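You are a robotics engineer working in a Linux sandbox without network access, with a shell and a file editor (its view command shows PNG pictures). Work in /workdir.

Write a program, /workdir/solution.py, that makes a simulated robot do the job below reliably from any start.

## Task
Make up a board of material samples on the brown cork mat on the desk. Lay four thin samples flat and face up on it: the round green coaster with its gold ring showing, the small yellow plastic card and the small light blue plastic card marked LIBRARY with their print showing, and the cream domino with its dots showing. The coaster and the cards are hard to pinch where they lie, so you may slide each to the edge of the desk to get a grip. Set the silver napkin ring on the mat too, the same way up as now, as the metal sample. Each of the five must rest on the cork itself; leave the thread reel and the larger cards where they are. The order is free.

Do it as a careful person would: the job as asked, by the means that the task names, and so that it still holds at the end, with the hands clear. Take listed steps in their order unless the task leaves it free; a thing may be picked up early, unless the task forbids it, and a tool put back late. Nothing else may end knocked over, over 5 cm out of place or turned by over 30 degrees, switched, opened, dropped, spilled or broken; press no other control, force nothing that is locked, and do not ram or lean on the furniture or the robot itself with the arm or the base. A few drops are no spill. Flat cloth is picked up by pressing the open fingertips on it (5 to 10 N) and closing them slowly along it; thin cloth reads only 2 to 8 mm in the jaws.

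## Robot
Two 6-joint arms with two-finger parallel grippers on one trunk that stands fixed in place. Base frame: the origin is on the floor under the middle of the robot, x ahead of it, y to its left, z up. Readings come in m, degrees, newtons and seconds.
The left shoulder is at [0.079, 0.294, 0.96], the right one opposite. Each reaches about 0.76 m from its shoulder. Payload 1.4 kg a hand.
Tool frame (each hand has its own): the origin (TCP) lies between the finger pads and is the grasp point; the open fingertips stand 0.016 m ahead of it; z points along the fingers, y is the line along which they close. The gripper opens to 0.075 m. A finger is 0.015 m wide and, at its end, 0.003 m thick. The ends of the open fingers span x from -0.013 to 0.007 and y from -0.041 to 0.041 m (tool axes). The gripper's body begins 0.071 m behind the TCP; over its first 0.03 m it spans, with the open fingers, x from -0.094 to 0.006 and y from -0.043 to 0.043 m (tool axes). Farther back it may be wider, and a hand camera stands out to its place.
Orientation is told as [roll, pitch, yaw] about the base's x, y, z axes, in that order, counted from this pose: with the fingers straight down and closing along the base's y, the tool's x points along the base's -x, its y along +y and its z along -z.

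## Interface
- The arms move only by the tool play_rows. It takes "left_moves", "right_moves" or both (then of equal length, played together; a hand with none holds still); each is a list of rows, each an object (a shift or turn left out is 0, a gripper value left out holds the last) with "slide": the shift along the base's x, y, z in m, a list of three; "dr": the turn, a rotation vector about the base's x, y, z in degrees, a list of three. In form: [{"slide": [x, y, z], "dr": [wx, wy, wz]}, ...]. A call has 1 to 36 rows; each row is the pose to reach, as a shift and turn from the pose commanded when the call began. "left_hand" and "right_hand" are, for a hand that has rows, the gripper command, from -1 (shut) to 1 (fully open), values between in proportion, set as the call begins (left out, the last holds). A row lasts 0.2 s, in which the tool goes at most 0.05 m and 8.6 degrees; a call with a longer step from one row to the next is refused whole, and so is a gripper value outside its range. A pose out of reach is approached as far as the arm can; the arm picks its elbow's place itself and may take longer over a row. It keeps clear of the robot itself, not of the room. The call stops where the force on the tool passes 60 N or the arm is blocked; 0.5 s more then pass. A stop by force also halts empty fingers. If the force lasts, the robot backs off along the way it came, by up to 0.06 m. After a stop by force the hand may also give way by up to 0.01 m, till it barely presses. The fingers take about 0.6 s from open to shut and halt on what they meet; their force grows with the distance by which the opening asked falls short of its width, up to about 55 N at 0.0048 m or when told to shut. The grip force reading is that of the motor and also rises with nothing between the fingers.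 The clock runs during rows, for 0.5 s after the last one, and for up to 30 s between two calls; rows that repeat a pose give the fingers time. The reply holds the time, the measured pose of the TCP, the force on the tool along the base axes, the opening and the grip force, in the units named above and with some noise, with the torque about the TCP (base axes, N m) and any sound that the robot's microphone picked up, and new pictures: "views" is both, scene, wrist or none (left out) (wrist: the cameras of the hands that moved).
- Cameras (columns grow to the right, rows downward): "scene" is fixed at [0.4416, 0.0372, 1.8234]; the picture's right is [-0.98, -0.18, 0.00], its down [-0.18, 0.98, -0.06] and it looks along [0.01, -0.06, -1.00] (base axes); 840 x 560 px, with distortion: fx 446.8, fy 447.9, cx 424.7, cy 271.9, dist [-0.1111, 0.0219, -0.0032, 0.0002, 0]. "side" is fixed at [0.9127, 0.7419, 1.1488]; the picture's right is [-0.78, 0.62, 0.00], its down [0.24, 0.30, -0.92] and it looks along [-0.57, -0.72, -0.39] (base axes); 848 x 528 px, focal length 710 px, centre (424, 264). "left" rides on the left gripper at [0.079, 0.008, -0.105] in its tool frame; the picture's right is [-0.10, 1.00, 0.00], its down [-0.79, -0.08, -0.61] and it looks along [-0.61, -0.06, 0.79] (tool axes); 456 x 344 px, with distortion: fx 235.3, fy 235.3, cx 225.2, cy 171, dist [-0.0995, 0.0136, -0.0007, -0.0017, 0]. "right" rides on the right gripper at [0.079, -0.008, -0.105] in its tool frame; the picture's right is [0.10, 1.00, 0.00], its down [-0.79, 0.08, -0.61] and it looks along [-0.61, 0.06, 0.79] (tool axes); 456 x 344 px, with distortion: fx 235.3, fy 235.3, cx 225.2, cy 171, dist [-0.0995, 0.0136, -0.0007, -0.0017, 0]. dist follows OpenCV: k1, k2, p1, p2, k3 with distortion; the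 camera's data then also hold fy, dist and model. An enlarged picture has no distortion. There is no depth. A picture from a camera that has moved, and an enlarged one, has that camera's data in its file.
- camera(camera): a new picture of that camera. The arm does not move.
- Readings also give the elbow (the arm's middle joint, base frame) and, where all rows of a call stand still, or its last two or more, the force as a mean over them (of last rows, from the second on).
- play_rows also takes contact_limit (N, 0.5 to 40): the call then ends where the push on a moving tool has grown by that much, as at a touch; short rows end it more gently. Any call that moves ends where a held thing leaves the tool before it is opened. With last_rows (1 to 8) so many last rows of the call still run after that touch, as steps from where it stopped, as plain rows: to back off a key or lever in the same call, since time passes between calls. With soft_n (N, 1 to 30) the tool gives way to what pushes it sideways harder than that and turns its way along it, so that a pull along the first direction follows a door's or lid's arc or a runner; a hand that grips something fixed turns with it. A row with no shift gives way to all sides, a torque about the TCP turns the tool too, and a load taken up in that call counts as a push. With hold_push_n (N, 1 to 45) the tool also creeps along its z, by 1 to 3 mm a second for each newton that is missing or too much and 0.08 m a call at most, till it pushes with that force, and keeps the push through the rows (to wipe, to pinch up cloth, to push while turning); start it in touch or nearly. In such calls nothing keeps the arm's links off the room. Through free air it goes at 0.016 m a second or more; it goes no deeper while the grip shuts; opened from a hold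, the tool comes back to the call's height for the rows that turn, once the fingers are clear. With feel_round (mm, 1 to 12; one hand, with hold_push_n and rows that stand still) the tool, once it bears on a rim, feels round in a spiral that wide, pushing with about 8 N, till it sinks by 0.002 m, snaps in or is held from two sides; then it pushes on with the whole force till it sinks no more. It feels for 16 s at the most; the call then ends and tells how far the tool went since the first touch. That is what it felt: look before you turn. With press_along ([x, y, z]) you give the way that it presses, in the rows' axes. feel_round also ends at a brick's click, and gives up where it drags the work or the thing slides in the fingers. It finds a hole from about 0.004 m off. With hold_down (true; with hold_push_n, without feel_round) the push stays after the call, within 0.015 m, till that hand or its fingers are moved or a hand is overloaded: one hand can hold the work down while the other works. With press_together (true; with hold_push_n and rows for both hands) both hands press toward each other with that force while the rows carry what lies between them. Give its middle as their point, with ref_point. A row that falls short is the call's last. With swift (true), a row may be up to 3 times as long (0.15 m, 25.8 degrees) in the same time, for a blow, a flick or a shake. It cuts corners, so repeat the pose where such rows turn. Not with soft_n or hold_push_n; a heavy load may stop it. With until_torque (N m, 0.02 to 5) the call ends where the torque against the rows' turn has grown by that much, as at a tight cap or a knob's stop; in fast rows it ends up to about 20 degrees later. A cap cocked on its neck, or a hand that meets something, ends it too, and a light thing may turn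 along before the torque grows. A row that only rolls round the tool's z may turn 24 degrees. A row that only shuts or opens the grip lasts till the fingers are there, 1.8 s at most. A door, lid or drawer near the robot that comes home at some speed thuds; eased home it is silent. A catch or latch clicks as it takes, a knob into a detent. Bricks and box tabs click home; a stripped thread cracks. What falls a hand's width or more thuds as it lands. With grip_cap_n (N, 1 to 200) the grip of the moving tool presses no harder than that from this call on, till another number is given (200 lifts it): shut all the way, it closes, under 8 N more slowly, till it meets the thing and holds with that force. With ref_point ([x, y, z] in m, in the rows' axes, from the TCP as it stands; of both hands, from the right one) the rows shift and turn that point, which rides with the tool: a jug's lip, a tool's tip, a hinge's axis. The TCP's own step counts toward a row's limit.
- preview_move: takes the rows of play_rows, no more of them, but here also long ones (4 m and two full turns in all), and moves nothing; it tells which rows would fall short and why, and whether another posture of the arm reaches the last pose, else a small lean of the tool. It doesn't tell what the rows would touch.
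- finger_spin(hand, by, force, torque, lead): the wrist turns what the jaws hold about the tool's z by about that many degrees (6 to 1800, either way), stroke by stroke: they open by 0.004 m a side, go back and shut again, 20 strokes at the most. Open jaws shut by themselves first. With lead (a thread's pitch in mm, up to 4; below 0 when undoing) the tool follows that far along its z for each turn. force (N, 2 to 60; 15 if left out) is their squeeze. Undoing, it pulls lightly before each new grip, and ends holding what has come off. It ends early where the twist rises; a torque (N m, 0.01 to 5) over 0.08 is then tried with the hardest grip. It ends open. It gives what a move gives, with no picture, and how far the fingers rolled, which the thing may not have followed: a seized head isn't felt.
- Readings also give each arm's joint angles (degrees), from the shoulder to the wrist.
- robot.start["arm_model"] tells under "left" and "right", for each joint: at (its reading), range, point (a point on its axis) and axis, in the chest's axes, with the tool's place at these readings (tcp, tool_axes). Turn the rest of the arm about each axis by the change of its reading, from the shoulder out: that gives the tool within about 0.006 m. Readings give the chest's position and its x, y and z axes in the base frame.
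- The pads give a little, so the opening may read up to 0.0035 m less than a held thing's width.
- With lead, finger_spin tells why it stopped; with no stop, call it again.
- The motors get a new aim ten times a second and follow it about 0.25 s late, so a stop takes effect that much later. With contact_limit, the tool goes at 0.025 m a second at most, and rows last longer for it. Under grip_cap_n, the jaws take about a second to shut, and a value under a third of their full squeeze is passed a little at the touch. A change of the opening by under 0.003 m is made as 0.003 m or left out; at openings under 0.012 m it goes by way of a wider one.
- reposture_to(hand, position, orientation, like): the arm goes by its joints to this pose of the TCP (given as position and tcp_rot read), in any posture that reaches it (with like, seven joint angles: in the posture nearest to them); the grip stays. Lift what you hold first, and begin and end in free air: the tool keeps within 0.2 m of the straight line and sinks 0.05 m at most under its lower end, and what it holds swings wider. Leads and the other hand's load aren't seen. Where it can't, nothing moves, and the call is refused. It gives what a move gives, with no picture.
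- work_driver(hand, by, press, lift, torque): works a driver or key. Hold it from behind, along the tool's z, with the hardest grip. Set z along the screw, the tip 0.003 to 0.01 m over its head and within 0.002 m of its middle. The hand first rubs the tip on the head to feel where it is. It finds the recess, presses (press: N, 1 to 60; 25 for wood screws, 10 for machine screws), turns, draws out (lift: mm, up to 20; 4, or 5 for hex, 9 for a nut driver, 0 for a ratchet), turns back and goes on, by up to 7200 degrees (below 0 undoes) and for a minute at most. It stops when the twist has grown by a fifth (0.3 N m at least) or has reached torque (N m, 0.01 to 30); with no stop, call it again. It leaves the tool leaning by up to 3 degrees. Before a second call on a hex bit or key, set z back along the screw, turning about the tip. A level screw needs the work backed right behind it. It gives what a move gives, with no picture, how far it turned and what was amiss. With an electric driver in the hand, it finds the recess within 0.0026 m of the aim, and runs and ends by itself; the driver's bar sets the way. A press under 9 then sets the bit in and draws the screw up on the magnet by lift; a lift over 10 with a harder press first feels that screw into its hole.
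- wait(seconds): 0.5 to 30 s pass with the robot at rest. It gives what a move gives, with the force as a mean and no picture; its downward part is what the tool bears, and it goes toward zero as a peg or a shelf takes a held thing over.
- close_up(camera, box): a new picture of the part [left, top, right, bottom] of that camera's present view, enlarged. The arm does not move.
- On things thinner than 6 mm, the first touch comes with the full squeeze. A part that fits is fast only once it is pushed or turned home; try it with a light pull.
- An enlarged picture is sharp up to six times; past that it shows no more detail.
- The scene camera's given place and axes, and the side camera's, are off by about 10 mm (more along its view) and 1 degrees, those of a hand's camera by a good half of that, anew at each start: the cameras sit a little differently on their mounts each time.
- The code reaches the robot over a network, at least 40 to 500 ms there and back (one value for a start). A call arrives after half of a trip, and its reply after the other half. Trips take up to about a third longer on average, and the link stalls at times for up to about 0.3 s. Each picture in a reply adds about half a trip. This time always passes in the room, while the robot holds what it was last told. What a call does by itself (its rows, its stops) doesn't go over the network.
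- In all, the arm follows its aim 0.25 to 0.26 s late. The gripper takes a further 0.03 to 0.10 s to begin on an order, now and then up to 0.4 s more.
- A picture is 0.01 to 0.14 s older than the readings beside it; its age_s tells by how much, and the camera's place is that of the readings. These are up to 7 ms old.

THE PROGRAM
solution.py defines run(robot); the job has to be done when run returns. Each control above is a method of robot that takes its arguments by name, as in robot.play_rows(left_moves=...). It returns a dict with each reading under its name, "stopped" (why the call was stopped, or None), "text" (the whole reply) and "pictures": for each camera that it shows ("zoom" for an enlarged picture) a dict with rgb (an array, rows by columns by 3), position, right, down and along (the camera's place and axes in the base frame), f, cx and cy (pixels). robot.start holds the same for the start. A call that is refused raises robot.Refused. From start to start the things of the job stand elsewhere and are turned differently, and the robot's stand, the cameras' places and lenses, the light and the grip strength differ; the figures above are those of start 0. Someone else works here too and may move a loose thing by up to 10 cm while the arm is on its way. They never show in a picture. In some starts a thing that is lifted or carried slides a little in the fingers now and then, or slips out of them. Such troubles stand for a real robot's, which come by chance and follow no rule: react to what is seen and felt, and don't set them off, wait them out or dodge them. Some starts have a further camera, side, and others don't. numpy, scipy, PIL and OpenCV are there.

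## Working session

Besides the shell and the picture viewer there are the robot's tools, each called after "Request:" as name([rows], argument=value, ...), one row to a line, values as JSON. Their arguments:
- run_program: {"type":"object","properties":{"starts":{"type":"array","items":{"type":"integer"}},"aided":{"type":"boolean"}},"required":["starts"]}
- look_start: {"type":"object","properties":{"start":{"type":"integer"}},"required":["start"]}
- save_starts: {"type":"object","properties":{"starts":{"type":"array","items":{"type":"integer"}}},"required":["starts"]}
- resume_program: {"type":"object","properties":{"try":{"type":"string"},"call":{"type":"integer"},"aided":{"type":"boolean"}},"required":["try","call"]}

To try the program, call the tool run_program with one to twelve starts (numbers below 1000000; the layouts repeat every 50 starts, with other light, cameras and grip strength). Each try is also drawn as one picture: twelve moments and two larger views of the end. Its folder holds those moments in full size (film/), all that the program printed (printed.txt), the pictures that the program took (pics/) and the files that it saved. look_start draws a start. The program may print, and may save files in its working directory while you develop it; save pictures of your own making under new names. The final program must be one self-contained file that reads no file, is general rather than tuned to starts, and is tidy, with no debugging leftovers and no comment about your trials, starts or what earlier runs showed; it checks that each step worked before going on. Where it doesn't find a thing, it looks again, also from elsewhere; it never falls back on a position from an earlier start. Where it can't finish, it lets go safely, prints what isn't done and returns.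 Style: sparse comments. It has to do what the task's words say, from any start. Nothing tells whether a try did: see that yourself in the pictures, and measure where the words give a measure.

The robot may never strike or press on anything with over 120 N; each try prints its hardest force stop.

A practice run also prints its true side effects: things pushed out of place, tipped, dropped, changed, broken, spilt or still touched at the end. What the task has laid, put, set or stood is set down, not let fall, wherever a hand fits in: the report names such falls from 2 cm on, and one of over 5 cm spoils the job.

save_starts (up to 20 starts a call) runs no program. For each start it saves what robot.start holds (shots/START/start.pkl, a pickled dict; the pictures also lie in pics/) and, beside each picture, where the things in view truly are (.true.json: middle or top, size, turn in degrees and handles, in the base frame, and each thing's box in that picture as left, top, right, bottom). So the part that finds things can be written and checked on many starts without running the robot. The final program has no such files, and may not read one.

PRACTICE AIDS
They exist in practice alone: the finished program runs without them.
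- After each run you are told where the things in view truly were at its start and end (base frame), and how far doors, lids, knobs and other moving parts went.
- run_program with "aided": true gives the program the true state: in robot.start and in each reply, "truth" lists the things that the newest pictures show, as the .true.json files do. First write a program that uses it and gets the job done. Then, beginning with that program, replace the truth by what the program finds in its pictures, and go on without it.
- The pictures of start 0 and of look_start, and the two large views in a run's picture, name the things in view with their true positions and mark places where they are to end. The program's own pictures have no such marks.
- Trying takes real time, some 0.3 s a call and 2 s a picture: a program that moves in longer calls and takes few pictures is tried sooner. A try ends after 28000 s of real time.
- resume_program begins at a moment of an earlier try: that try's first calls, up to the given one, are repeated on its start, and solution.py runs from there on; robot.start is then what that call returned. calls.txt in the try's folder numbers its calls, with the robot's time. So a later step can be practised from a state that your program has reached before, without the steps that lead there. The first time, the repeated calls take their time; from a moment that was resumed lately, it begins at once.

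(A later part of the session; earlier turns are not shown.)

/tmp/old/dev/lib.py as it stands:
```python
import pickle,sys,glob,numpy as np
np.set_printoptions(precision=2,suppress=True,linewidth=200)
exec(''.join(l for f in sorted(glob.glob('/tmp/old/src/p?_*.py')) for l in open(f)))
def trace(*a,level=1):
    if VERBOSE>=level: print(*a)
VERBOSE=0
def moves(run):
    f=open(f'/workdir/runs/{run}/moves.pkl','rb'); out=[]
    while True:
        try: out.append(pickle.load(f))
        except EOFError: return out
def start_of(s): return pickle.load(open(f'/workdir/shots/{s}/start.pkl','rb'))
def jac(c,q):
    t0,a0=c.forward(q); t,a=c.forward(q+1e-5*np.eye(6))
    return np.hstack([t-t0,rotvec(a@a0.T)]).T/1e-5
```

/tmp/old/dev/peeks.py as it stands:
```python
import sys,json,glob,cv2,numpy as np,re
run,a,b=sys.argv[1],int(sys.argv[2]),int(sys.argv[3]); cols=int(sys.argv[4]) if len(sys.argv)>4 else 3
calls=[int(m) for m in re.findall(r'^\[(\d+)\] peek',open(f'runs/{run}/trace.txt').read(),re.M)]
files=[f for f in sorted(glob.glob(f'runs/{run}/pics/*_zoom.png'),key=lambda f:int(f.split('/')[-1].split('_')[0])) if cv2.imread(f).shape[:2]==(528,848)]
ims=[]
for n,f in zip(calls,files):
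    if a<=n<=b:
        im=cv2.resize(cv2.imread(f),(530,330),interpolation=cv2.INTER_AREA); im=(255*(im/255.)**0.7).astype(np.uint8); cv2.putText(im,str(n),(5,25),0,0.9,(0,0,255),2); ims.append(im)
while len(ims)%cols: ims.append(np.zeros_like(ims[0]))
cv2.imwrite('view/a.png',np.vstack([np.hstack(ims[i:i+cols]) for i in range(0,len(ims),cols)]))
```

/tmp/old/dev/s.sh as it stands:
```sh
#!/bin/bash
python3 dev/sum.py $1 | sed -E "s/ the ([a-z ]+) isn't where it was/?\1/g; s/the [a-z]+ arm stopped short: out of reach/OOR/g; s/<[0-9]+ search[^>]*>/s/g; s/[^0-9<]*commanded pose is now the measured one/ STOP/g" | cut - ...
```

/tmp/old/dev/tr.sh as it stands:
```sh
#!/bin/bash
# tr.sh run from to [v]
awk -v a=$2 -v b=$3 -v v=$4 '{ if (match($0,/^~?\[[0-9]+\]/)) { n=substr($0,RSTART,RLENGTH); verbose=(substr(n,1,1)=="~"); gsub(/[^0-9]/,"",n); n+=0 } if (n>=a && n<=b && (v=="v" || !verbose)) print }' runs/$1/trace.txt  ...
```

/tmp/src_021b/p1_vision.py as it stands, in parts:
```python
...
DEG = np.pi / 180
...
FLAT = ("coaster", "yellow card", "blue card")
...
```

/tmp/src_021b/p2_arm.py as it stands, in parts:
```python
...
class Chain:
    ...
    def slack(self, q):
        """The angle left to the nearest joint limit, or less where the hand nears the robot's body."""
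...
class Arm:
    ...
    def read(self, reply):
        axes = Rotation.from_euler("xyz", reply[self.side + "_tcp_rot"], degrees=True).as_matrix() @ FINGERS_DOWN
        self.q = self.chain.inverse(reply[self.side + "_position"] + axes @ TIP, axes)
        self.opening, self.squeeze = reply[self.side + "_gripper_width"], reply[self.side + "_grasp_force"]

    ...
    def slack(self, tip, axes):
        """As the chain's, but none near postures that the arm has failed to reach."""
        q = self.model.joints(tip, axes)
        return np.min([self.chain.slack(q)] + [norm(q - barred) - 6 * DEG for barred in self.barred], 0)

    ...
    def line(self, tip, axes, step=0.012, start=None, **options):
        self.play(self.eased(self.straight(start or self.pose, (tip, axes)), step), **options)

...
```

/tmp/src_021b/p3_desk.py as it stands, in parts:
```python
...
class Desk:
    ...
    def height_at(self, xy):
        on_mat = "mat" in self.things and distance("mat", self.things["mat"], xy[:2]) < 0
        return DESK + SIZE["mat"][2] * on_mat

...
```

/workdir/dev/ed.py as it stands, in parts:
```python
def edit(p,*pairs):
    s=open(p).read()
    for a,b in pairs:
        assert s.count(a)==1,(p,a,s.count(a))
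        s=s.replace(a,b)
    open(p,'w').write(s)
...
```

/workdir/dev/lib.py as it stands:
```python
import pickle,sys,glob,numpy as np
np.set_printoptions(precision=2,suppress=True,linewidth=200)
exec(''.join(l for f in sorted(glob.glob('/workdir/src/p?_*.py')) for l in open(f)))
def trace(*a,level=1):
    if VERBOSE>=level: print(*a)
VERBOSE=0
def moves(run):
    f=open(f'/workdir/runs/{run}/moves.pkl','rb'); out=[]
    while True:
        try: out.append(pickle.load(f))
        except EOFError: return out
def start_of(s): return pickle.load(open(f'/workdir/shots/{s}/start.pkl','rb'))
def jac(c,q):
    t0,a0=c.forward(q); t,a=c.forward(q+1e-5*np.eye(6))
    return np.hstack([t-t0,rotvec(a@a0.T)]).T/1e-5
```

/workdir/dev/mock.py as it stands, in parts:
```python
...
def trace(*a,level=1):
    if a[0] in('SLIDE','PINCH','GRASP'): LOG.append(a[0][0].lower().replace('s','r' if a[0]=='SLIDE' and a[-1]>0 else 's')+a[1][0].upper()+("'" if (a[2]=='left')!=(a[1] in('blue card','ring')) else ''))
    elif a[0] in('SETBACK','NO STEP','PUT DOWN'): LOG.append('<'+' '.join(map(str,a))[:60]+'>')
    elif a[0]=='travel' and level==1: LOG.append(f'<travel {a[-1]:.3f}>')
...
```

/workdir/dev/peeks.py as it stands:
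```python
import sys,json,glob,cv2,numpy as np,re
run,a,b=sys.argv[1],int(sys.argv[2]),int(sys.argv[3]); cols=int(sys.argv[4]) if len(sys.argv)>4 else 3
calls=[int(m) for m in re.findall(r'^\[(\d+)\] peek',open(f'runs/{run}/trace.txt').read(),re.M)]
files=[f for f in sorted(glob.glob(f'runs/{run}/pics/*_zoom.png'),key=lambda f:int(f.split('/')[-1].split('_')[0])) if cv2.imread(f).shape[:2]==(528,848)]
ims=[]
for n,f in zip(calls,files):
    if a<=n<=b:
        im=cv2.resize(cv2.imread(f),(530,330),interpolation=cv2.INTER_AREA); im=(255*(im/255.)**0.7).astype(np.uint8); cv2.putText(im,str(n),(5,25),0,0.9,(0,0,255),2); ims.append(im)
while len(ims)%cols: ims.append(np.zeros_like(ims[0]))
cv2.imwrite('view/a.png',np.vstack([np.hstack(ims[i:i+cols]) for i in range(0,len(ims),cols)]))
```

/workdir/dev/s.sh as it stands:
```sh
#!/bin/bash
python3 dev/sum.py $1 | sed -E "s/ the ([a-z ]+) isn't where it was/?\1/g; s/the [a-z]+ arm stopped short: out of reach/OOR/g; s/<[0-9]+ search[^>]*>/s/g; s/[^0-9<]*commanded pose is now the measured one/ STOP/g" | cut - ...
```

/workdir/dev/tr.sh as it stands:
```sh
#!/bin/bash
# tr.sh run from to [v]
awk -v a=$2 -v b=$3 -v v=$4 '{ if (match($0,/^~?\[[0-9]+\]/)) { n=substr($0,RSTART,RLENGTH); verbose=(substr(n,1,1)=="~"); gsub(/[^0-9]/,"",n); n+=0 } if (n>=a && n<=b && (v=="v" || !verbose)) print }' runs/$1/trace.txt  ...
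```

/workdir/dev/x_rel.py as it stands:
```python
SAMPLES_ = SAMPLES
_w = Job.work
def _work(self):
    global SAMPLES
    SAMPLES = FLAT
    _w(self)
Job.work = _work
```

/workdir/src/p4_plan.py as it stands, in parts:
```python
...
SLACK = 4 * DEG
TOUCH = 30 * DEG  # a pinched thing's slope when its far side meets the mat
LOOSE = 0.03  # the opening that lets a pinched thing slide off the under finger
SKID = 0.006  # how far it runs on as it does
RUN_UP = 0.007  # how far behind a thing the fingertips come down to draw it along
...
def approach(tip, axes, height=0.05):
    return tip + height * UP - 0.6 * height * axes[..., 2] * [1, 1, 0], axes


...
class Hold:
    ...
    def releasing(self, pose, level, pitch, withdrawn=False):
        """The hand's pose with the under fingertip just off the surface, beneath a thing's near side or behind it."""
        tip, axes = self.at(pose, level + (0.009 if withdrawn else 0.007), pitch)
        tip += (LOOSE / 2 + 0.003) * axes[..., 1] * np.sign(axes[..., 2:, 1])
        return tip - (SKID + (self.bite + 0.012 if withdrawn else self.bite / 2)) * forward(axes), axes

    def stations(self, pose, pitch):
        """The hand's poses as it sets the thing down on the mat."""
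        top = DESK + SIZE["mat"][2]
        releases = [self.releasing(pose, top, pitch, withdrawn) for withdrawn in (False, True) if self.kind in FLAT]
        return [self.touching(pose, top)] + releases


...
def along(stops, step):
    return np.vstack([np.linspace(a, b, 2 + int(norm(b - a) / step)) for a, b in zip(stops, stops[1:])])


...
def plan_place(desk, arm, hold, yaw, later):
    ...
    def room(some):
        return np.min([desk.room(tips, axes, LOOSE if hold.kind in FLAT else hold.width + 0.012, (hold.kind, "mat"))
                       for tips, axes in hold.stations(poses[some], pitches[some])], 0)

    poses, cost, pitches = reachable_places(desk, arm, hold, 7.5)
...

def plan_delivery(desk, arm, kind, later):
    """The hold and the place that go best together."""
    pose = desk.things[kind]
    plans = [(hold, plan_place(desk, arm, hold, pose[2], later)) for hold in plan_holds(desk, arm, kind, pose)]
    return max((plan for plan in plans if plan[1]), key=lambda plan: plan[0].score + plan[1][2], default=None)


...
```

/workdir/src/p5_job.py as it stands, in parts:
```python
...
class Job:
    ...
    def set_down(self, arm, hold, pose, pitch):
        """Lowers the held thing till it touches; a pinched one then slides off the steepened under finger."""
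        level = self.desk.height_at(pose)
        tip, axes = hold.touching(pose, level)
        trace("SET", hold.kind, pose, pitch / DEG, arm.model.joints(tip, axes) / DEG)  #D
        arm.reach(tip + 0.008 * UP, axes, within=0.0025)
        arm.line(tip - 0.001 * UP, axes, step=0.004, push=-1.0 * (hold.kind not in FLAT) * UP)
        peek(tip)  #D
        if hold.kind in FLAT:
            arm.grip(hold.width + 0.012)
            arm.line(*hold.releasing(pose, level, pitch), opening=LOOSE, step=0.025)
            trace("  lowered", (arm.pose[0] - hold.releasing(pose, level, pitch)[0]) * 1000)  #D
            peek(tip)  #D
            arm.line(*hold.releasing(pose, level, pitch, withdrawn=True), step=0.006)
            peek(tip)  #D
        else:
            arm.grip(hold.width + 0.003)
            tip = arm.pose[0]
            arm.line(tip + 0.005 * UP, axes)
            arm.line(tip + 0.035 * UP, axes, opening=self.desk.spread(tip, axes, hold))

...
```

Request:
run_program(starts=[121,84,79], aided=true)

```text
start 121: the program ran to its end; ended at 430 s after 227 calls; force stops 0; side effects: none; picture: runs/028_start121/film.png
truly, at the start (base frame, m): coaster middle [0.475, -0.272, 0.728], turned 91.0 degrees; cork mat middle [0.501, -0.018, 0.729], turned -89.0 degrees; expired card middle [0.535, -0.437, 0.726], turned 70.0 degrees; expired card middle [0.483, 0.354, 0.726], turned -148.0 degrees; domino middle [0.573, -0.228, 0.729], turned -85.0 degrees; napkin ring middle [0.62, 0.264, 0.739], turned -34.0 degrees; thread reel middle [0.646, -0.295, 0.748], turned -179.0 degrees; rechargeable battery middle [0.709, 0.296, 0.75], turned -89.0 degrees; rechargeable battery middle [0.708, 0.346, 0.75], turned -89.0 degrees; label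 printer clear button middle [0.738, -0.174, 0.758], slid to -0.0 (shut 0.0, open 0.002); label printer print button middle [0.739, -0.244, 0.758], slid to -0.0 (shut 0.0, open 0.002); label printer power button middle [0.736, -0.094, 0.758], slid to -0.0 (shut 0.0, open 0.002); mobile phone middle [0.767, 0.177, 0.73], turned -89.0 degrees
truly, at the end (base frame, m): coaster middle [0.468, -0.091, 0.735], turned 97.0 degrees; cork mat middle [0.501, -0.018, 0.729], turned -89.0 degrees; expired card middle [0.545, -0.027, 0.733], turned 98.0 degrees; expired card middle [0.478, 0.059, 0.733], turned -172.0 degrees; domino middle [0.573, -0.228, 0.729], turned -85.0 degrees; napkin ring middle [0.62, 0.264, 0.739], turned -34.0 degrees
truly, parts that move: label printer clear button slides from 0 (shut) to 2 (open) mm: -0 at the start, -0 to -0 on the way, -0 at the end; label printer print button slides from 0 (shut) to 2 (open) mm: -0 at the start, -0 to -0 on the way, -0 at the end; label printer power button slides from 0 (shut) to 2 (open) mm: -0 at the start, -0 to -0 on the way, -0 at the end; label printer z key slides from 0 (shut) to 2 (open) mm: -0 at the start, -0 to -0 on the way, -0 at the end; label printer x key slides from 0 (shut) to 2 (open) mm: -0 at the start, -0 to -0 on the way, -0 at the end; label printer c key slides from 0 (shut) to 2 (open) mm: -0 at the start, -0 to -0 on the way, -0 at the end; label printer a key slides from 0 (shut) to 2 (open) mm: -0 at the start, -0 to -0 on the way, -0 at the end; label printer v key slides from 0 (shut) to 2 (open) mm: -0 at the start, -0 to -0 on the way, -0 at the end
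Looking again: the coaster isn't where it was.

start 84: the program ran to its end; ended at 419 s after 228 calls; force stops 0; side effects: none; picture: runs/028_start84/film.png
truly, at the start (base frame, m): coaster middle [0.518, -0.115, 0.739], turned -17.0 degrees; cork mat middle [0.482, 0.101, 0.74], turned 91.0 degrees; expired card middle [0.532, -0.286, 0.737], turned 135.0 degrees; expired card middle [0.477, 0.424, 0.737], turned -167.0 degrees; domino middle [0.557, -0.211, 0.74], turned 32.0 degrees; napkin ring middle [0.541, 0.32, 0.75], turned 172.0 degrees
truly, at the end (base frame, m): coaster middle [0.452, 0.099, 0.746], turned 8.0 degrees; cork mat middle [0.482, 0.101, 0.74], turned 91.0 degrees; expired card middle [0.514, 0.012, 0.744], turned -179.0 degrees; expired card middle [0.509, 0.182, 0.744], turned 164.0 degrees; domino middle [0.557, -0.211, 0.74], turned 32.0 degrees; napkin ring middle [0.541, 0.32, 0.75], turned 172.0 degrees
truly, parts that move: label printer power button slides from 0 (shut) to 2 (open) mm: -0 at the start, -0 to -0 on the way, -0 at the end; battery tester test button slides from 0 (shut) to 2 (open) mm: -0 at the start, -0 to -0 on the way, -0 at the end; label printer clear button slides from 0 (shut) to 2 (open) mm: -0 at the start, -0 to -0 on the way, -0 at the end; label printer z key slides from 0 (shut) to 2 (open) mm: -0 at the start, -0 to -0 on the way, -0 at the end; label printer x key slides from 0 (shut) to 2 (open) mm: -0 at the start, -0 to -0 on the way, -0 at the end; label printer c key slides from 0 (shut) to 2 (open) mm: -0 at the start, -0 to -0 on the way, -0 at the end; label printer v key slides from 0 (shut) to 2 (open) mm: -0 at the start, -0 to -0 on the way, -0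 at the end; label printer print button slides from 0 (shut) to 2 (open) mm: -0 at the start, -0 to -0 on the way, -0 at the end
Looking again: the coaster isn't where it was.

start 79: the program ran to its end; ended at 442 s after 256 calls; force stops 0; side effects: none; picture: runs/028_start79/film.png
truly, at the start (base frame, m): coaster middle [0.558, -0.083, 0.731], turned 92.0 degrees; cork mat middle [0.601, 0.125, 0.732], turned -85.0 degrees; expired card middle [0.592, -0.255, 0.729], turned 3.0 degrees; expired card middle [0.55, 0.47, 0.729], turned 71.0 degrees; domino middle [0.613, -0.167, 0.732], turned 161.0 degrees; napkin ring middle [0.706, 0.333, 0.742], turned -57.0 degrees
truly, at the end (base frame, m): coaster middle [0.574, 0.063, 0.738], turned 133.0 degrees; cork mat middle [0.601, 0.125, 0.732], turned -85.0 degrees; expired card middle [0.548, 0.185, 0.736], turned 88.0 degrees; expired card middle [0.632, 0.184, 0.736], turned 87.0 degrees; domino middle [0.613, -0.167, 0.732], turned 161.0 degrees; napkin ring middle [0.706, 0.333, 0.742], turned -57.0 degrees
truly, parts that move: label printer power button slides from 0 (shut) to 2 (open) mm: -0 at the start, -0 to -0 on the way, -0 at the end; battery tester test button slides from 0 (shut) to 2 (open) mm: -0 at the start, -0 to -0 on the way, -0 at the end; laminator power switch turns from 0 (shut) to 20 (open) degrees: -0 at the start, -0 to -0 on the way, -0 at the end; label printer clear button slides from 0 (shut) to 2 (open) mm: -0 at the start, -0 to -0 on the way, -0 at the end; label printer z key slides from 0 (shut) to 2 (open) mm: -0 at the start, -0 to -0 on the way, -0 at the end; label printer x key slides from 0 (shut) to 2 (open) mm: -0 at the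 start, -0 to -0 on the way, -0 at the end; label printer c key slides from 0 (shut) to 2 (open) mm: -0 at the start, -0 to -0 on the way, -0 at the end; label printer v key slides from 0 (shut) to 2 (open) mm: -0 at the start, -0 to -0 on the way, -0 at the end
Looking again: the coaster isn't where it was.
Looking again: the coaster isn't where it was.
Looking again: the coaster isn't where it was.
```

```bash
cd /workdir && dev/s.sh 028; python3 dev/rel.py 028; grep -e "SET " runs/028*/trace.txt | cut -c1-80
```

```text
79 [256] cpu 54.12 n=5 border=-182 gap=29 sC <56 ?coaster> sC <63 ?coaster> sC pC <91 ?coaster> pC sY sY pY sB sB pB
84 [228] cpu 44.12 n=5 border=-205 gap=15 sC <60 ?coaster> sC sC pC sY pY sB pB
121 [227] cpu 44.92 n=5 border=-175 gap=11 sC <58 ?coaster> sC pC sY pY sB pB sC
79 c-7+1(-4 h21 r1) y-4-3(-1 h22 r-4) b-7+3(-1 h19 r0)
84 c-1-6(-5 h20 r-2) y-0-3(-3 h18 r0) b-4+1(-2 h21 r-3)
121 c-54-2(-7 h31 r-5) y-7+7(-5 h20 r-8) b-2-4(-2 h19 r4)
runs/028_start121/trace.txt:[95] SET coaster [ 0.5308 -0.0745 -0.1794] 54.0 [ 16
runs/028_start121/trace.txt:[144] SET yellow card [ 0.57 -0.03  1.78] 54.0 [ 11.
runs/028_start121/trace.txt:[189] SET blue card [0.4998 0.0513 0.0367] 54.0 [-12
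runs/028_start79/trace.txt:[112] SET coaster [0.5985 0.0736 0.8659] 54.0 [ 48.53
runs/028_start79/trace.txt:[178] SET yellow card [0.56 0.2  1.59] 54.0 [ 46.69 -
runs/028_start79/trace.txt:[242] SET blue card [0.65 0.19 1.59] 54.0 [  1.41 -35
runs/028_start84/trace.txt:[118] SET coaster [0.45 0.11 2.09] 54.0 [ 63.05 -30.1
runs/028_start84/trace.txt:[167] SET yellow card [0.51 0.02 3.17] 54.0 [ 50.8  -
runs/028_start84/trace.txt:[214] SET blue card [ 0.5066  0.1841 -0.2652] 54.0 [ 
```

```bash
cd /workdir && dev/tr.sh 028_start121 83 108 v | grep -e TRUE -e play -e SET -e PINCH | cut -c1-140; python3 dev/peeks.py 028_start121 95 108 3
```

```text
~[83] play right 194.8 [ 0.4019 -0.378 0.8161] w 0.0747 0.1 F [-1.1, -2.2, 1.2]
~[85] play right 197.5 [ 0.4022 -0.3824 0.7365] w 0.0367 0.0 F [-2.3, -1.5, 5.1]
~[86] play right 199.6 [ 0.4387 -0.3562 0.736 ] w 0.0367 0.1 F [-1.4, -1.7, 3.1]
[88] TRUE coaster (0.444, -0.342, 0.728) 92.0 0
~[88] play right 201.6 [ 0.4366 -0.3563 0.735 ] w 0.016 1.8 F [-1.0, -1.4, 2.3]
[89] TRUE coaster (0.443, -0.343, 0.736) 93.0 9
~[89] play right 203.2 [ 0.4368 -0.357 0.7507] w 0.005 59.3 F [0.1, 0.7, -3.4]
[91] TRUE coaster (0.465, -0.344, 0.744) 93.0 9
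~[91] play right 205.0 [ 0.4579 -0.3566 0.7587] w 0.005 59.1 F [-0.4, 0.7, -2.5]
[92] TRUE coaster (0.511, -0.085, 0.767) 101.0 30
~[92] play right 214.5 [ 0.5071 -0.0969 0.7879] w 0.005 58.9 F [-1.8, -1.0, 4.0]
[93] TRUE coaster (0.513, -0.069, 0.767) 101.0 31
~[93] play right 215.9 [ 0.5093 -0.0808 0.7887] w 0.005 58.8 F [-1.9, -1.0, -1.2]
[95] SET coaster [ 0.5308 -0.0745 -0.1794] 54.0 [ 16.27 -42.79 115.3 -41.41 19.49 75.7 ]
[96] TRUE coaster (0.514, -0.067, 0.766) 101.0 31
~[96] play right 217.7 [ 0.51 -0.0792 0.7867] w 0.005 59.2 F [-4.1, -1.6, 4.9]
[97] TRUE coaster (0.515, -0.066, 0.758) 101.0 30
~[97] play right 219.4 [ 0.511 -0.0779 0.7789] w 0.005 58.9 F [-2.0, -1.6, 3.4]
[99] TRUE coaster (0.514, -0.067, 0.755) 100.0 25
~[99] play right 221.4 [ 0.511 -0.0782 0.7781] w 0.018 0.2 F [-1.2, -1.9, 2.6]
[100] TRUE coaster (0.511, -0.069, 0.747) 98.0 15
~[100] play right 223.9 [ 0.5042 -0.0834 0.7596] w 0.03 0.0 F [-2.3, -1.8, 1.1]
[102] TRUE coaster (0.493, -0.083, 0.746) 97.0 13
~[102] play right 226.5 [ 0.485 -0.1008 0.7618] w 0.03 0.1 F [4.5, 3.1, -4.1]
[104] TRUE coaster (0.478, -0.097, 0.766) 102.0 43
~[104] play right 228.5 [ 0.4711 -0.1101 0.8116] w 0.03 0.0 F [2.8, 1.3, -3.0]
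[105] TRUE coaster (0.473, -0.102, 0.735) 97.0 0
~[105] play right 233.4 [ 0.2456 -0.5064 0.9387] w 0.075 0.0 F [0.5, 1.2, -2.5]
```

View /workdir/view/a.png

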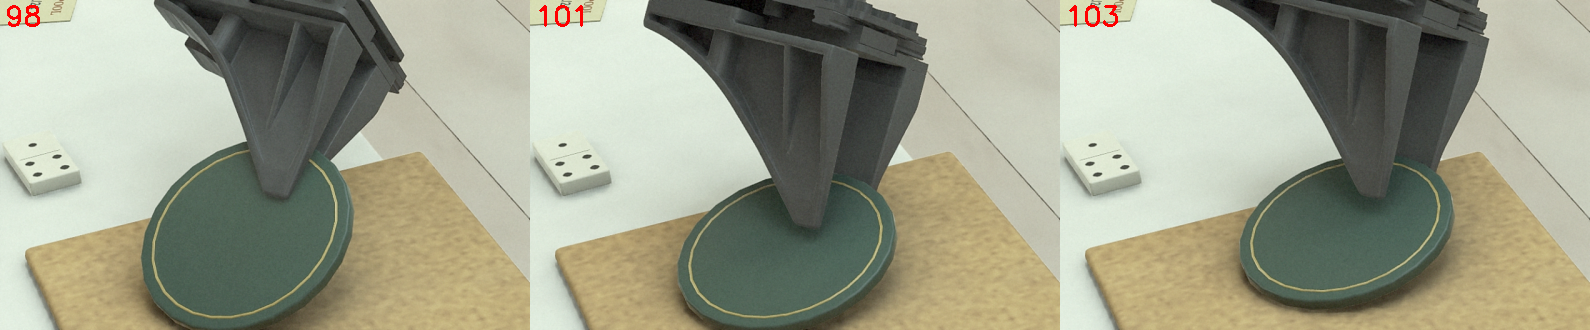

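```bash
cd /workdir && cp -r src /tmp/src_027 && python3 - <<'EOF'
exec(open('dev/ed.py').read())
edit('src/p4_plan.py',
('''LOOSE = 0.03  # the opening that lets a pinched thing slide off the under finger
''','''LOOSE, WIDE = 0.03, 0.042  # the openings that let a pinched thing slide off the under finger
'''),
('''        tip += (LOOSE / 2 + 0.003) * axes[..., 1] * np.sign(axes[..., 2:, 1])
''','''        tip += ((WIDE if withdrawn else LOOSE) / 2 + 0.003) * axes[..., 1] * np.sign(axes[..., 2:, 1])
'''),
('''        return np.min([desk.room(tips, axes, LOOSE if hold.kind in FLAT else hold.width + 0.012, (hold.kind, "mat"))
                       for tips, axes in hold.stations(poses[some], pitches[some])], 0)
''','''        openings = (LOOSE if hold.kind in FLAT else hold.width + 0.012, LOOSE, WIDE)
        return np.min([desk.room(*station, opening, (hold.kind, "mat"))
                       for station, opening in zip(hold.stations(poses[some], pitches[some]), openings)], 0)
'''),
('''def plan_delivery(desk, arm, kind, later):
''','''def plan_withdrawal(desk, arm, hold, pose, pitch):
    """The hand's pose behind a released thing, as steep as can be, so that the thing can't ride along."""
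    tips, axes = hold.releasing(np.tile(pose, (7, 1)), desk.height_at(pose), np.linspace(pitch, 76 * DEG, 7), True)
    free = (arm.slack(tips, axes) > SLACK) & (arm.slack(*approach(tips, axes)) > SLACK)
    free &= desk.room(tips, axes, WIDE, ("mat",)) > 0.002
    last = np.cumprod(free[1:]).sum()
    trace("withdrawal", last)  #D
    return tips[last], axes[last]


def plan_delivery(desk, arm, kind, later):
'''))
edit('src/p5_job.py',
('''            arm.line(*hold.releasing(pose, level, pitch, withdrawn=True), step=0.006)
''','''            arm.line(*plan_withdrawal(self.desk, arm, hold, pose, pitch), opening=WIDE, step=0.009)
'''))
EOF
dev/build.sh peek "$(cat dev/x_rel.py)" && python3 dev/mock.py 21 | tail
```

```text
1930 solution.py
028_start121 [] rC pC rY pY rB pB gD gR 18s
```

Request:
run_program(starts=[121,150,62,119], aided=true)

```text
start 121: the program ran to its end; ended at 389 s after 207 calls; force stops 0; side effects: none; picture: runs/029_start121/film.png
truly, at the start (base frame, m): coaster middle [0.475, -0.272, 0.728], turned 91.0 degrees; cork mat middle [0.501, -0.018, 0.729], turned -89.0 degrees; expired card middle [0.535, -0.437, 0.726], turned 70.0 degrees; expired card middle [0.483, 0.354, 0.726], turned -148.0 degrees; domino middle [0.573, -0.228, 0.729], turned -85.0 degrees; napkin ring middle [0.62, 0.264, 0.739], turned -34.0 degrees; thread reel middle [0.646, -0.295, 0.748], turned -179.0 degrees; rechargeable battery middle [0.709, 0.296, 0.75], turned -89.0 degrees; rechargeable battery middle [0.708, 0.346, 0.75], turned -89.0 degrees; label printer clear button middle [0.738, -0.174, 0.758], slid to -0.0 (shut 0.0, open 0.002); label printer print button middle [0.739, -0.244, 0.758], slid to -0.0 (shut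 0.0, open 0.002); label printer power button middle [0.736, -0.094, 0.758], slid to -0.0 (shut 0.0, open 0.002); mobile phone middle [0.767, 0.177, 0.73], turned -89.0 degrees
truly, at the end (base frame, m): coaster middle [0.509, -0.07, 0.735], turned 99.0 degrees; cork mat middle [0.501, -0.018, 0.729], turned -89.0 degrees; expired card middle [0.448, 0.045, 0.733], turned 89.0 degrees; expired card middle [0.534, 0.047, 0.733], turned -173.0 degrees; domino middle [0.573, -0.228, 0.729], turned -85.0 degrees; napkin ring middle [0.62, 0.264, 0.739], turned -34.0 degrees
truly, parts that move: label printer clear button slides from 0 (shut) to 2 (open) mm: -0 at the start, -0 to -0 on the way, -0 at the end; label printer print button slides from 0 (shut) to 2 (open) mm: -0 at the start, -0 to -0 on the way, -0 at the end; label printer power button slides from 0 (shut) to 2 (open) mm: -0 at the start, -0 to -0 on the way, -0 at the end; label printer z key slides from 0 (shut) to 2 (open) mm: -0 at the start, -0 to -0 on the way, -0 at the end; label printer x key slides from 0 (shut) to 2 (open) mm: -0 at the start, -0 to -0 on the way, -0 at the end; battery tester test button slides from 0 (shut) to 2 (open) mm: -0 at the start, -0 to -0 on the way, -0 at the end; laminator power switch turns from 0 (shut) to 20 (open) degrees: 0 at the start, 0 to 0 on the way, 0 at the end; label printer c key slides from 0 (shut) to 2 (open) mm: -0 at the start, -0 to -0 on the way, -0 at the end
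Looking again: the blue card isn't where it was.

start 150: the program ran to its end; ended at 399 s after 200 calls; force stops 0; side effects: none; picture: runs/029_start150/film.png
truly, at the start (base frame, m): coaster middle [0.555, -0.132, 0.739], turned 90.0 degrees; cork mat middle [0.533, 0.127, 0.739], turned -84.0 degrees; expired card middle [0.526, -0.356, 0.736], turned 12.0 degrees; expired card middle [0.462, 0.38, 0.736], turned 26.0 degrees; domino middle [0.706, -0.109, 0.74], turned 115.0 degrees; napkin ring middle [0.593, 0.345, 0.75], turned 139.0 degrees
truly, at the end (base frame, m): coaster middle [0.499, 0.118, 0.746], turned 123.0 degrees; cork mat middle [0.533, 0.128, 0.739], turned -84.0 degrees; expired card middle [0.576, 0.046, 0.743], turned 18.0 degrees; expired card middle [0.553, 0.212, 0.743], turned -4.0 degrees; domino middle [0.706, -0.109, 0.74], turned 115.0 degrees; napkin ring middle [0.593, 0.345, 0.75], turned 139.0 degrees
truly, parts that move: label printer power button slides from 0 (shut) to 2 (open) mm: -0 at the start, -0 to -0 on the way, -0 at the end; label printer clear button slides from 0 (shut) to 2 (open) mm: -0 at the start, -0 to -0 on the way, -0 at the end; label printer print button slides from 0 (shut) to 2 (open) mm: -0 at the start, -0 to -0 on the way, -0 at the end; label printer x key slides from 0 (shut) to 2 (open) mm: -0 at the start, -0 to -0 on the way, -0 at the end; label printer c key slides from 0 (shut) to 2 (open) mm: -0 at the start, -0 to -0 on the way, -0 at the end; label printer z key slides from 0 (shut) to 2 (open) mm: -0 at the start, -0 to -0 on the way, -0 at the end; label printer v key slides from 0 (shut) to 2 (open) mm: -0 at the start, -0 to -0 on the way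, -0 at the end; label printer b key slides from 0 (shut) to 2 (open) mm: -0 at the start, -0 to -0 on the way, -0 at the end

start 62: the program ran to its end; ended at 375 s after 219 calls; force stops 0; side effects: none; picture: runs/029_start62/film.png
truly, at the start (base frame, m): coaster middle [0.544, -0.228, 0.743], turned -74.0 degrees; cork mat middle [0.578, 0.051, 0.743], turned -81.0 degrees; expired card middle [0.522, -0.361, 0.74], turned 22.0 degrees; expired card middle [0.545, 0.284, 0.74], turned -61.0 degrees; domino middle [0.684, -0.244, 0.744], turned -7.0 degrees; napkin ring middle [0.702, 0.234, 0.754], turned 178.0 degrees
truly, at the end (base frame, m): coaster middle [0.552, 0.094, 0.75], turned -39.0 degrees; cork mat middle [0.578, 0.051, 0.743], turned -81.0 degrees; expired card middle [0.538, -0.024, 0.747], turned 93.0 degrees; expired card middle [0.628, 0.0, 0.747], turned -73.0 degrees; domino middle [0.684, -0.244, 0.744], turned -7.0 degrees; napkin ring middle [0.702, 0.234, 0.754], turned 178.0 degrees
truly, parts that move: label printer power button slides from 0 (shut) to 2 (open) mm: -0 at the start, -0 to -0 on the way, -0 at the end; battery tester test button slides from 0 (shut) to 2 (open) mm: -0 at the start, -0 to -0 on the way, -0 at the end; label printer clear button slides from 0 (shut) to 2 (open) mm: -0 at the start, -0 to -0 on the way, -0 at the end; label printer z key slides from 0 (shut) to 2 (open) mm: -0 at the start, -0 to -0 on the way, -0 at the end; label printer x key slides from 0 (shut) to 2 (open) mm: -0 at the start, -0 to -0 on the way, -0 at the end; label printer c key slides from 0 (shut) to 2 (open) mm: -0 at the start, -0 to -0 on the way, -0 at the end; label printer v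 key slides from 0 (shut) to 2 (open) mm: -0 at the start, -0 to -0 on the way, -0 at the end; label printer print button slides from 0 (shut) to 2 (open) mm: -0 at the start, -0 to -0 on the way, -0 at the end
Looking again: the coaster isn't where it was.

start 119: the program ran to its end; ended at 412 s after 197 calls; force stops 0; side effects: none; picture: runs/029_start119/film.png
truly, at the start (base frame, m): coaster middle [0.593, -0.183, 0.739], turned 5.0 degrees; cork mat middle [0.575, 0.05, 0.74], turned 172.0 degrees; expired card middle [0.552, -0.392, 0.737], turned -152.0 degrees; expired card middle [0.507, 0.379, 0.737], turned 158.0 degrees; domino middle [0.695, -0.124, 0.74], turned -8.0 degrees; napkin ring middle [0.621, 0.346, 0.75], turned 56.0 degrees; rechargeable battery middle [0.762, 0.303, 0.761], turned -94.0 degrees; thread reel middle [0.648, -0.28, 0.759], turned 176.0 degrees
truly, at the end (base frame, m): coaster middle [0.501, 0.03, 0.746], turned 19.0 degrees; cork mat middle [0.575, 0.05, 0.74], turned 172.0 degrees; expired card middle [0.629, 0.015, 0.744], turned -162.0 degrees; expired card middle [0.603, 0.1, 0.744], turned 172.0 degrees; domino middle [0.695, -0.124, 0.74], turned -8.0 degrees; napkin ring middle [0.621, 0.346, 0.75], turned 56.0 degrees
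truly, parts that move: label printer power button slides from 0 (shut) to 2 (open) mm: -0 at the start, -0 to -0 on the way, -0 at the end; label printer z key slides from 0 (shut) to 2 (open) mm: -0 at the start, -0 to -0 on the way, -0 at the end; label printer x key slides from 0 (shut) to 2 (open) mm: -0 at the start, -0 to -0 on the way, -0 at the end; label printer clear button slides from 0 (shut) to 2 (open) mm: -0 at the start, -0 to -0 on the way, -0 at the end; battery tester test button slides from 0 (shut) to 2 (open) mm: -0 at the start, -0 to -0 on the way, -0 at the end; label printer c key slides from 0 (shut) to 2 (open) mm: -0 at the start, -0 to -0 on the way, -0 at the end; label printer v key slides from 0 (shut) to 2 (open) mm: -0 at the start, -0 to -0 on the way, -0 at the end; label printer b key slides from 0 (shut) to 2 (open) mm: -0 at the start, -0 to -0 on the way, -0 at the end
```

```bash
cd /workdir && dev/s.sh 029; python3 dev/rel.py 029; grep -h -e "withdrawal " runs/029*/trace.txt | tr '\n' ' '; n=$(grep -m1 "SET coaster" runs/029_start121/trace.txt | sed -E 's/^\[([0-9]+).*/\1/'); echo; dev/tr.sh 029_start121 $n $((n+11)) v | grep -e TRUE -e play -e SET | cut -c1-140
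```

```text
62 [219] cpu 43.98 n=5 border=-195 gap=23 sC <61 ?coaster> sC pC sY pY sB pB
119 [197] cpu 45.72 n=5 border=-227 gap=19 sC pC sY pY sB pB
121 [207] cpu 44.52 n=5 border=-175 gap=13 sC pC sY pY sB <154 ?blue card> sB pB
150 [200] cpu 39.1 n=5 border=-151 gap=17 sC pC sY pY sB pB
62 c-6+0(-5 h20 r0) y-1+2(-3 h22 r-6) b-3-0(-2 h22 r2)
119 c-12+3(-4 h20 r-4) y-2+3(+0 h20 r-5) b+1-4(+0 h18 r0)
121 c-8-4(-6 h20 r-1) y-5+4(-4 h21 r-8) b-1-2(+1 h18 r3)
150 c-4+0(-3 h20 r-1) y-3-1(-1 h21 r4) b-4+0(-1 h13 r3)
[92] withdrawal 6 [142] withdrawal 5 [189] withdrawal 6 [91] withdrawal 6 [139] withdrawal 6 [199] withdrawal 6 [98] withdrawal 5 [144] withdrawal 6 [192] withdrawal 6 [109] withdrawal 4 [162] withdrawal 5 [210] withdrawal 3 
[85] SET coaster [ 0.53 -0.07 1.65] 54.0 [ 15.94 -42.84 115.17 -41.13 19.84 75.5 ]
[86] TRUE coaster (0.513, -0.067, 0.766) 101.0 30
~[86] play right 192.5 [ 0.5102 -0.0805 0.7872] w 0.005 59.2 F [-1.3, -0.3, 1.6]
[87] TRUE coaster (0.514, -0.066, 0.758) 101.0 30
~[87] play right 194.2 [ 0.5104 -0.0784 0.7789] w 0.005 58.9 F [-2.5, -1.5, 4.1]
[89] TRUE coaster (0.513, -0.066, 0.755) 100.0 25
~[89] play right 196.2 [ 0.5105 -0.0786 0.778 ] w 0.018 0.1 F [-0.5, -2.2, 2.3]
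[90] TRUE coaster (0.509, -0.07, 0.746) 99.0 14
~[90] play right 198.7 [ 0.5034 -0.0849 0.7587] w 0.03 0.1 F [-1.9, -1.5, -0.8]
[92] TRUE coaster (0.509, -0.07, 0.735) 99.0 0
~[92] play right 204.1 [ 0.4911 -0.0947 0.7559] w 0.042 0.0 F [-7.7, -3.6, 2.6]
~[94] play right 206.1 [ 0.4882 -0.1006 0.8076] w 0.042 0.1 F [5.9, 3.0, -1.6]
~[95] play right 211.2 [ 0.2445 -0.505 0.9383] w 0.075 0.0 F [1.3, -0.7, 0.0]
```

```bash
cd /workdir && cat dev/build.sh && dev/build.sh dev && wc -l solution.py src/*.py && diff -r /tmp/src_027 src
```

```text
#!/bin/bash
# build.sh dev|peek|final
cd /workdir
if [ "$1" = final ]; then cat src/p?_*.py | grep -v '#D$' > solution.py
else (cat src/p?_*.py dev/tail.py; [ "$1" = peek ] && echo "PEEK = True" || echo "PEEK = False"; echo "$2") > solution.py; fi
python3 -m py_compile solution.py && wc -l solution.py
1924 solution.py
  1924 solution.py
   480 src/p1_vision.py
   333 src/p2_arm.py
   215 src/p3_desk.py
   451 src/p4_plan.py
   386 src/p5_job.py
  3789 total
diff -r /tmp/src_027/p4_plan.py src/p4_plan.py
5c5
< LOOSE = 0.03  # the opening that lets a pinched thing slide off the under finger
---
> LOOSE, WIDE = 0.03, 0.042  # the openings that let a pinched thing slide off the under finger
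84c84
<         tip += (LOOSE / 2 + 0.003) * axes[..., 1] * np.sign(axes[..., 2:, 1])
---
>         tip += ((WIDE if withdrawn else LOOSE) / 2 + 0.003) * axes[..., 1] * np.sign(axes[..., 2:, 1])
363,364c363,365
<         return np.min([desk.room(tips, axes, LOOSE if hold.kind in FLAT else hold.width + 0.012, (hold.kind, "mat"))
<                        for tips, axes in hold.stations(poses[some], pitches[some])], 0)
---
>         openings = (LOOSE if hold.kind in FLAT else hold.width + 0.012, LOOSE, WIDE)
>         return np.min([desk.room(*station, opening, (hold.kind, "mat"))
>                        for station, opening in zip(hold.stations(poses[some], pitches[some]), openings)], 0)
384a386,395
> 
> 
> def plan_withdrawal(desk, arm, hold, pose, pitch):
>     """The hand's pose behind a released thing, as steep as can be, so that the thing can't ride along."""
>     tips, axes = hold.releasing(np.tile(pose, (7, 1)), desk.height_at(pose), np.linspace(pitch, 76 * DEG, 7), True)
>     free = (arm.slack(tips, axes) > SLACK) & (arm.slack(*approach(tips, axes)) > SLACK)
>     free &= desk.room(tips, axes, WIDE, ("mat",)) > 0.002
>     last = np.cumprod(free[1:]).sum()
>     trace("withdrawal", last)  #D
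>     return tips[last], axes[last]
diff -r /tmp/src_027/p5_job.py src/p5_job.py
274c274
<             arm.line(*hold.releasing(pose, level, pitch, withdrawn=True), step=0.006)
---
>             arm.line(*plan_withdrawal(self.desk, arm, hold, pose, pitch), opening=WIDE, step=0.009)
```

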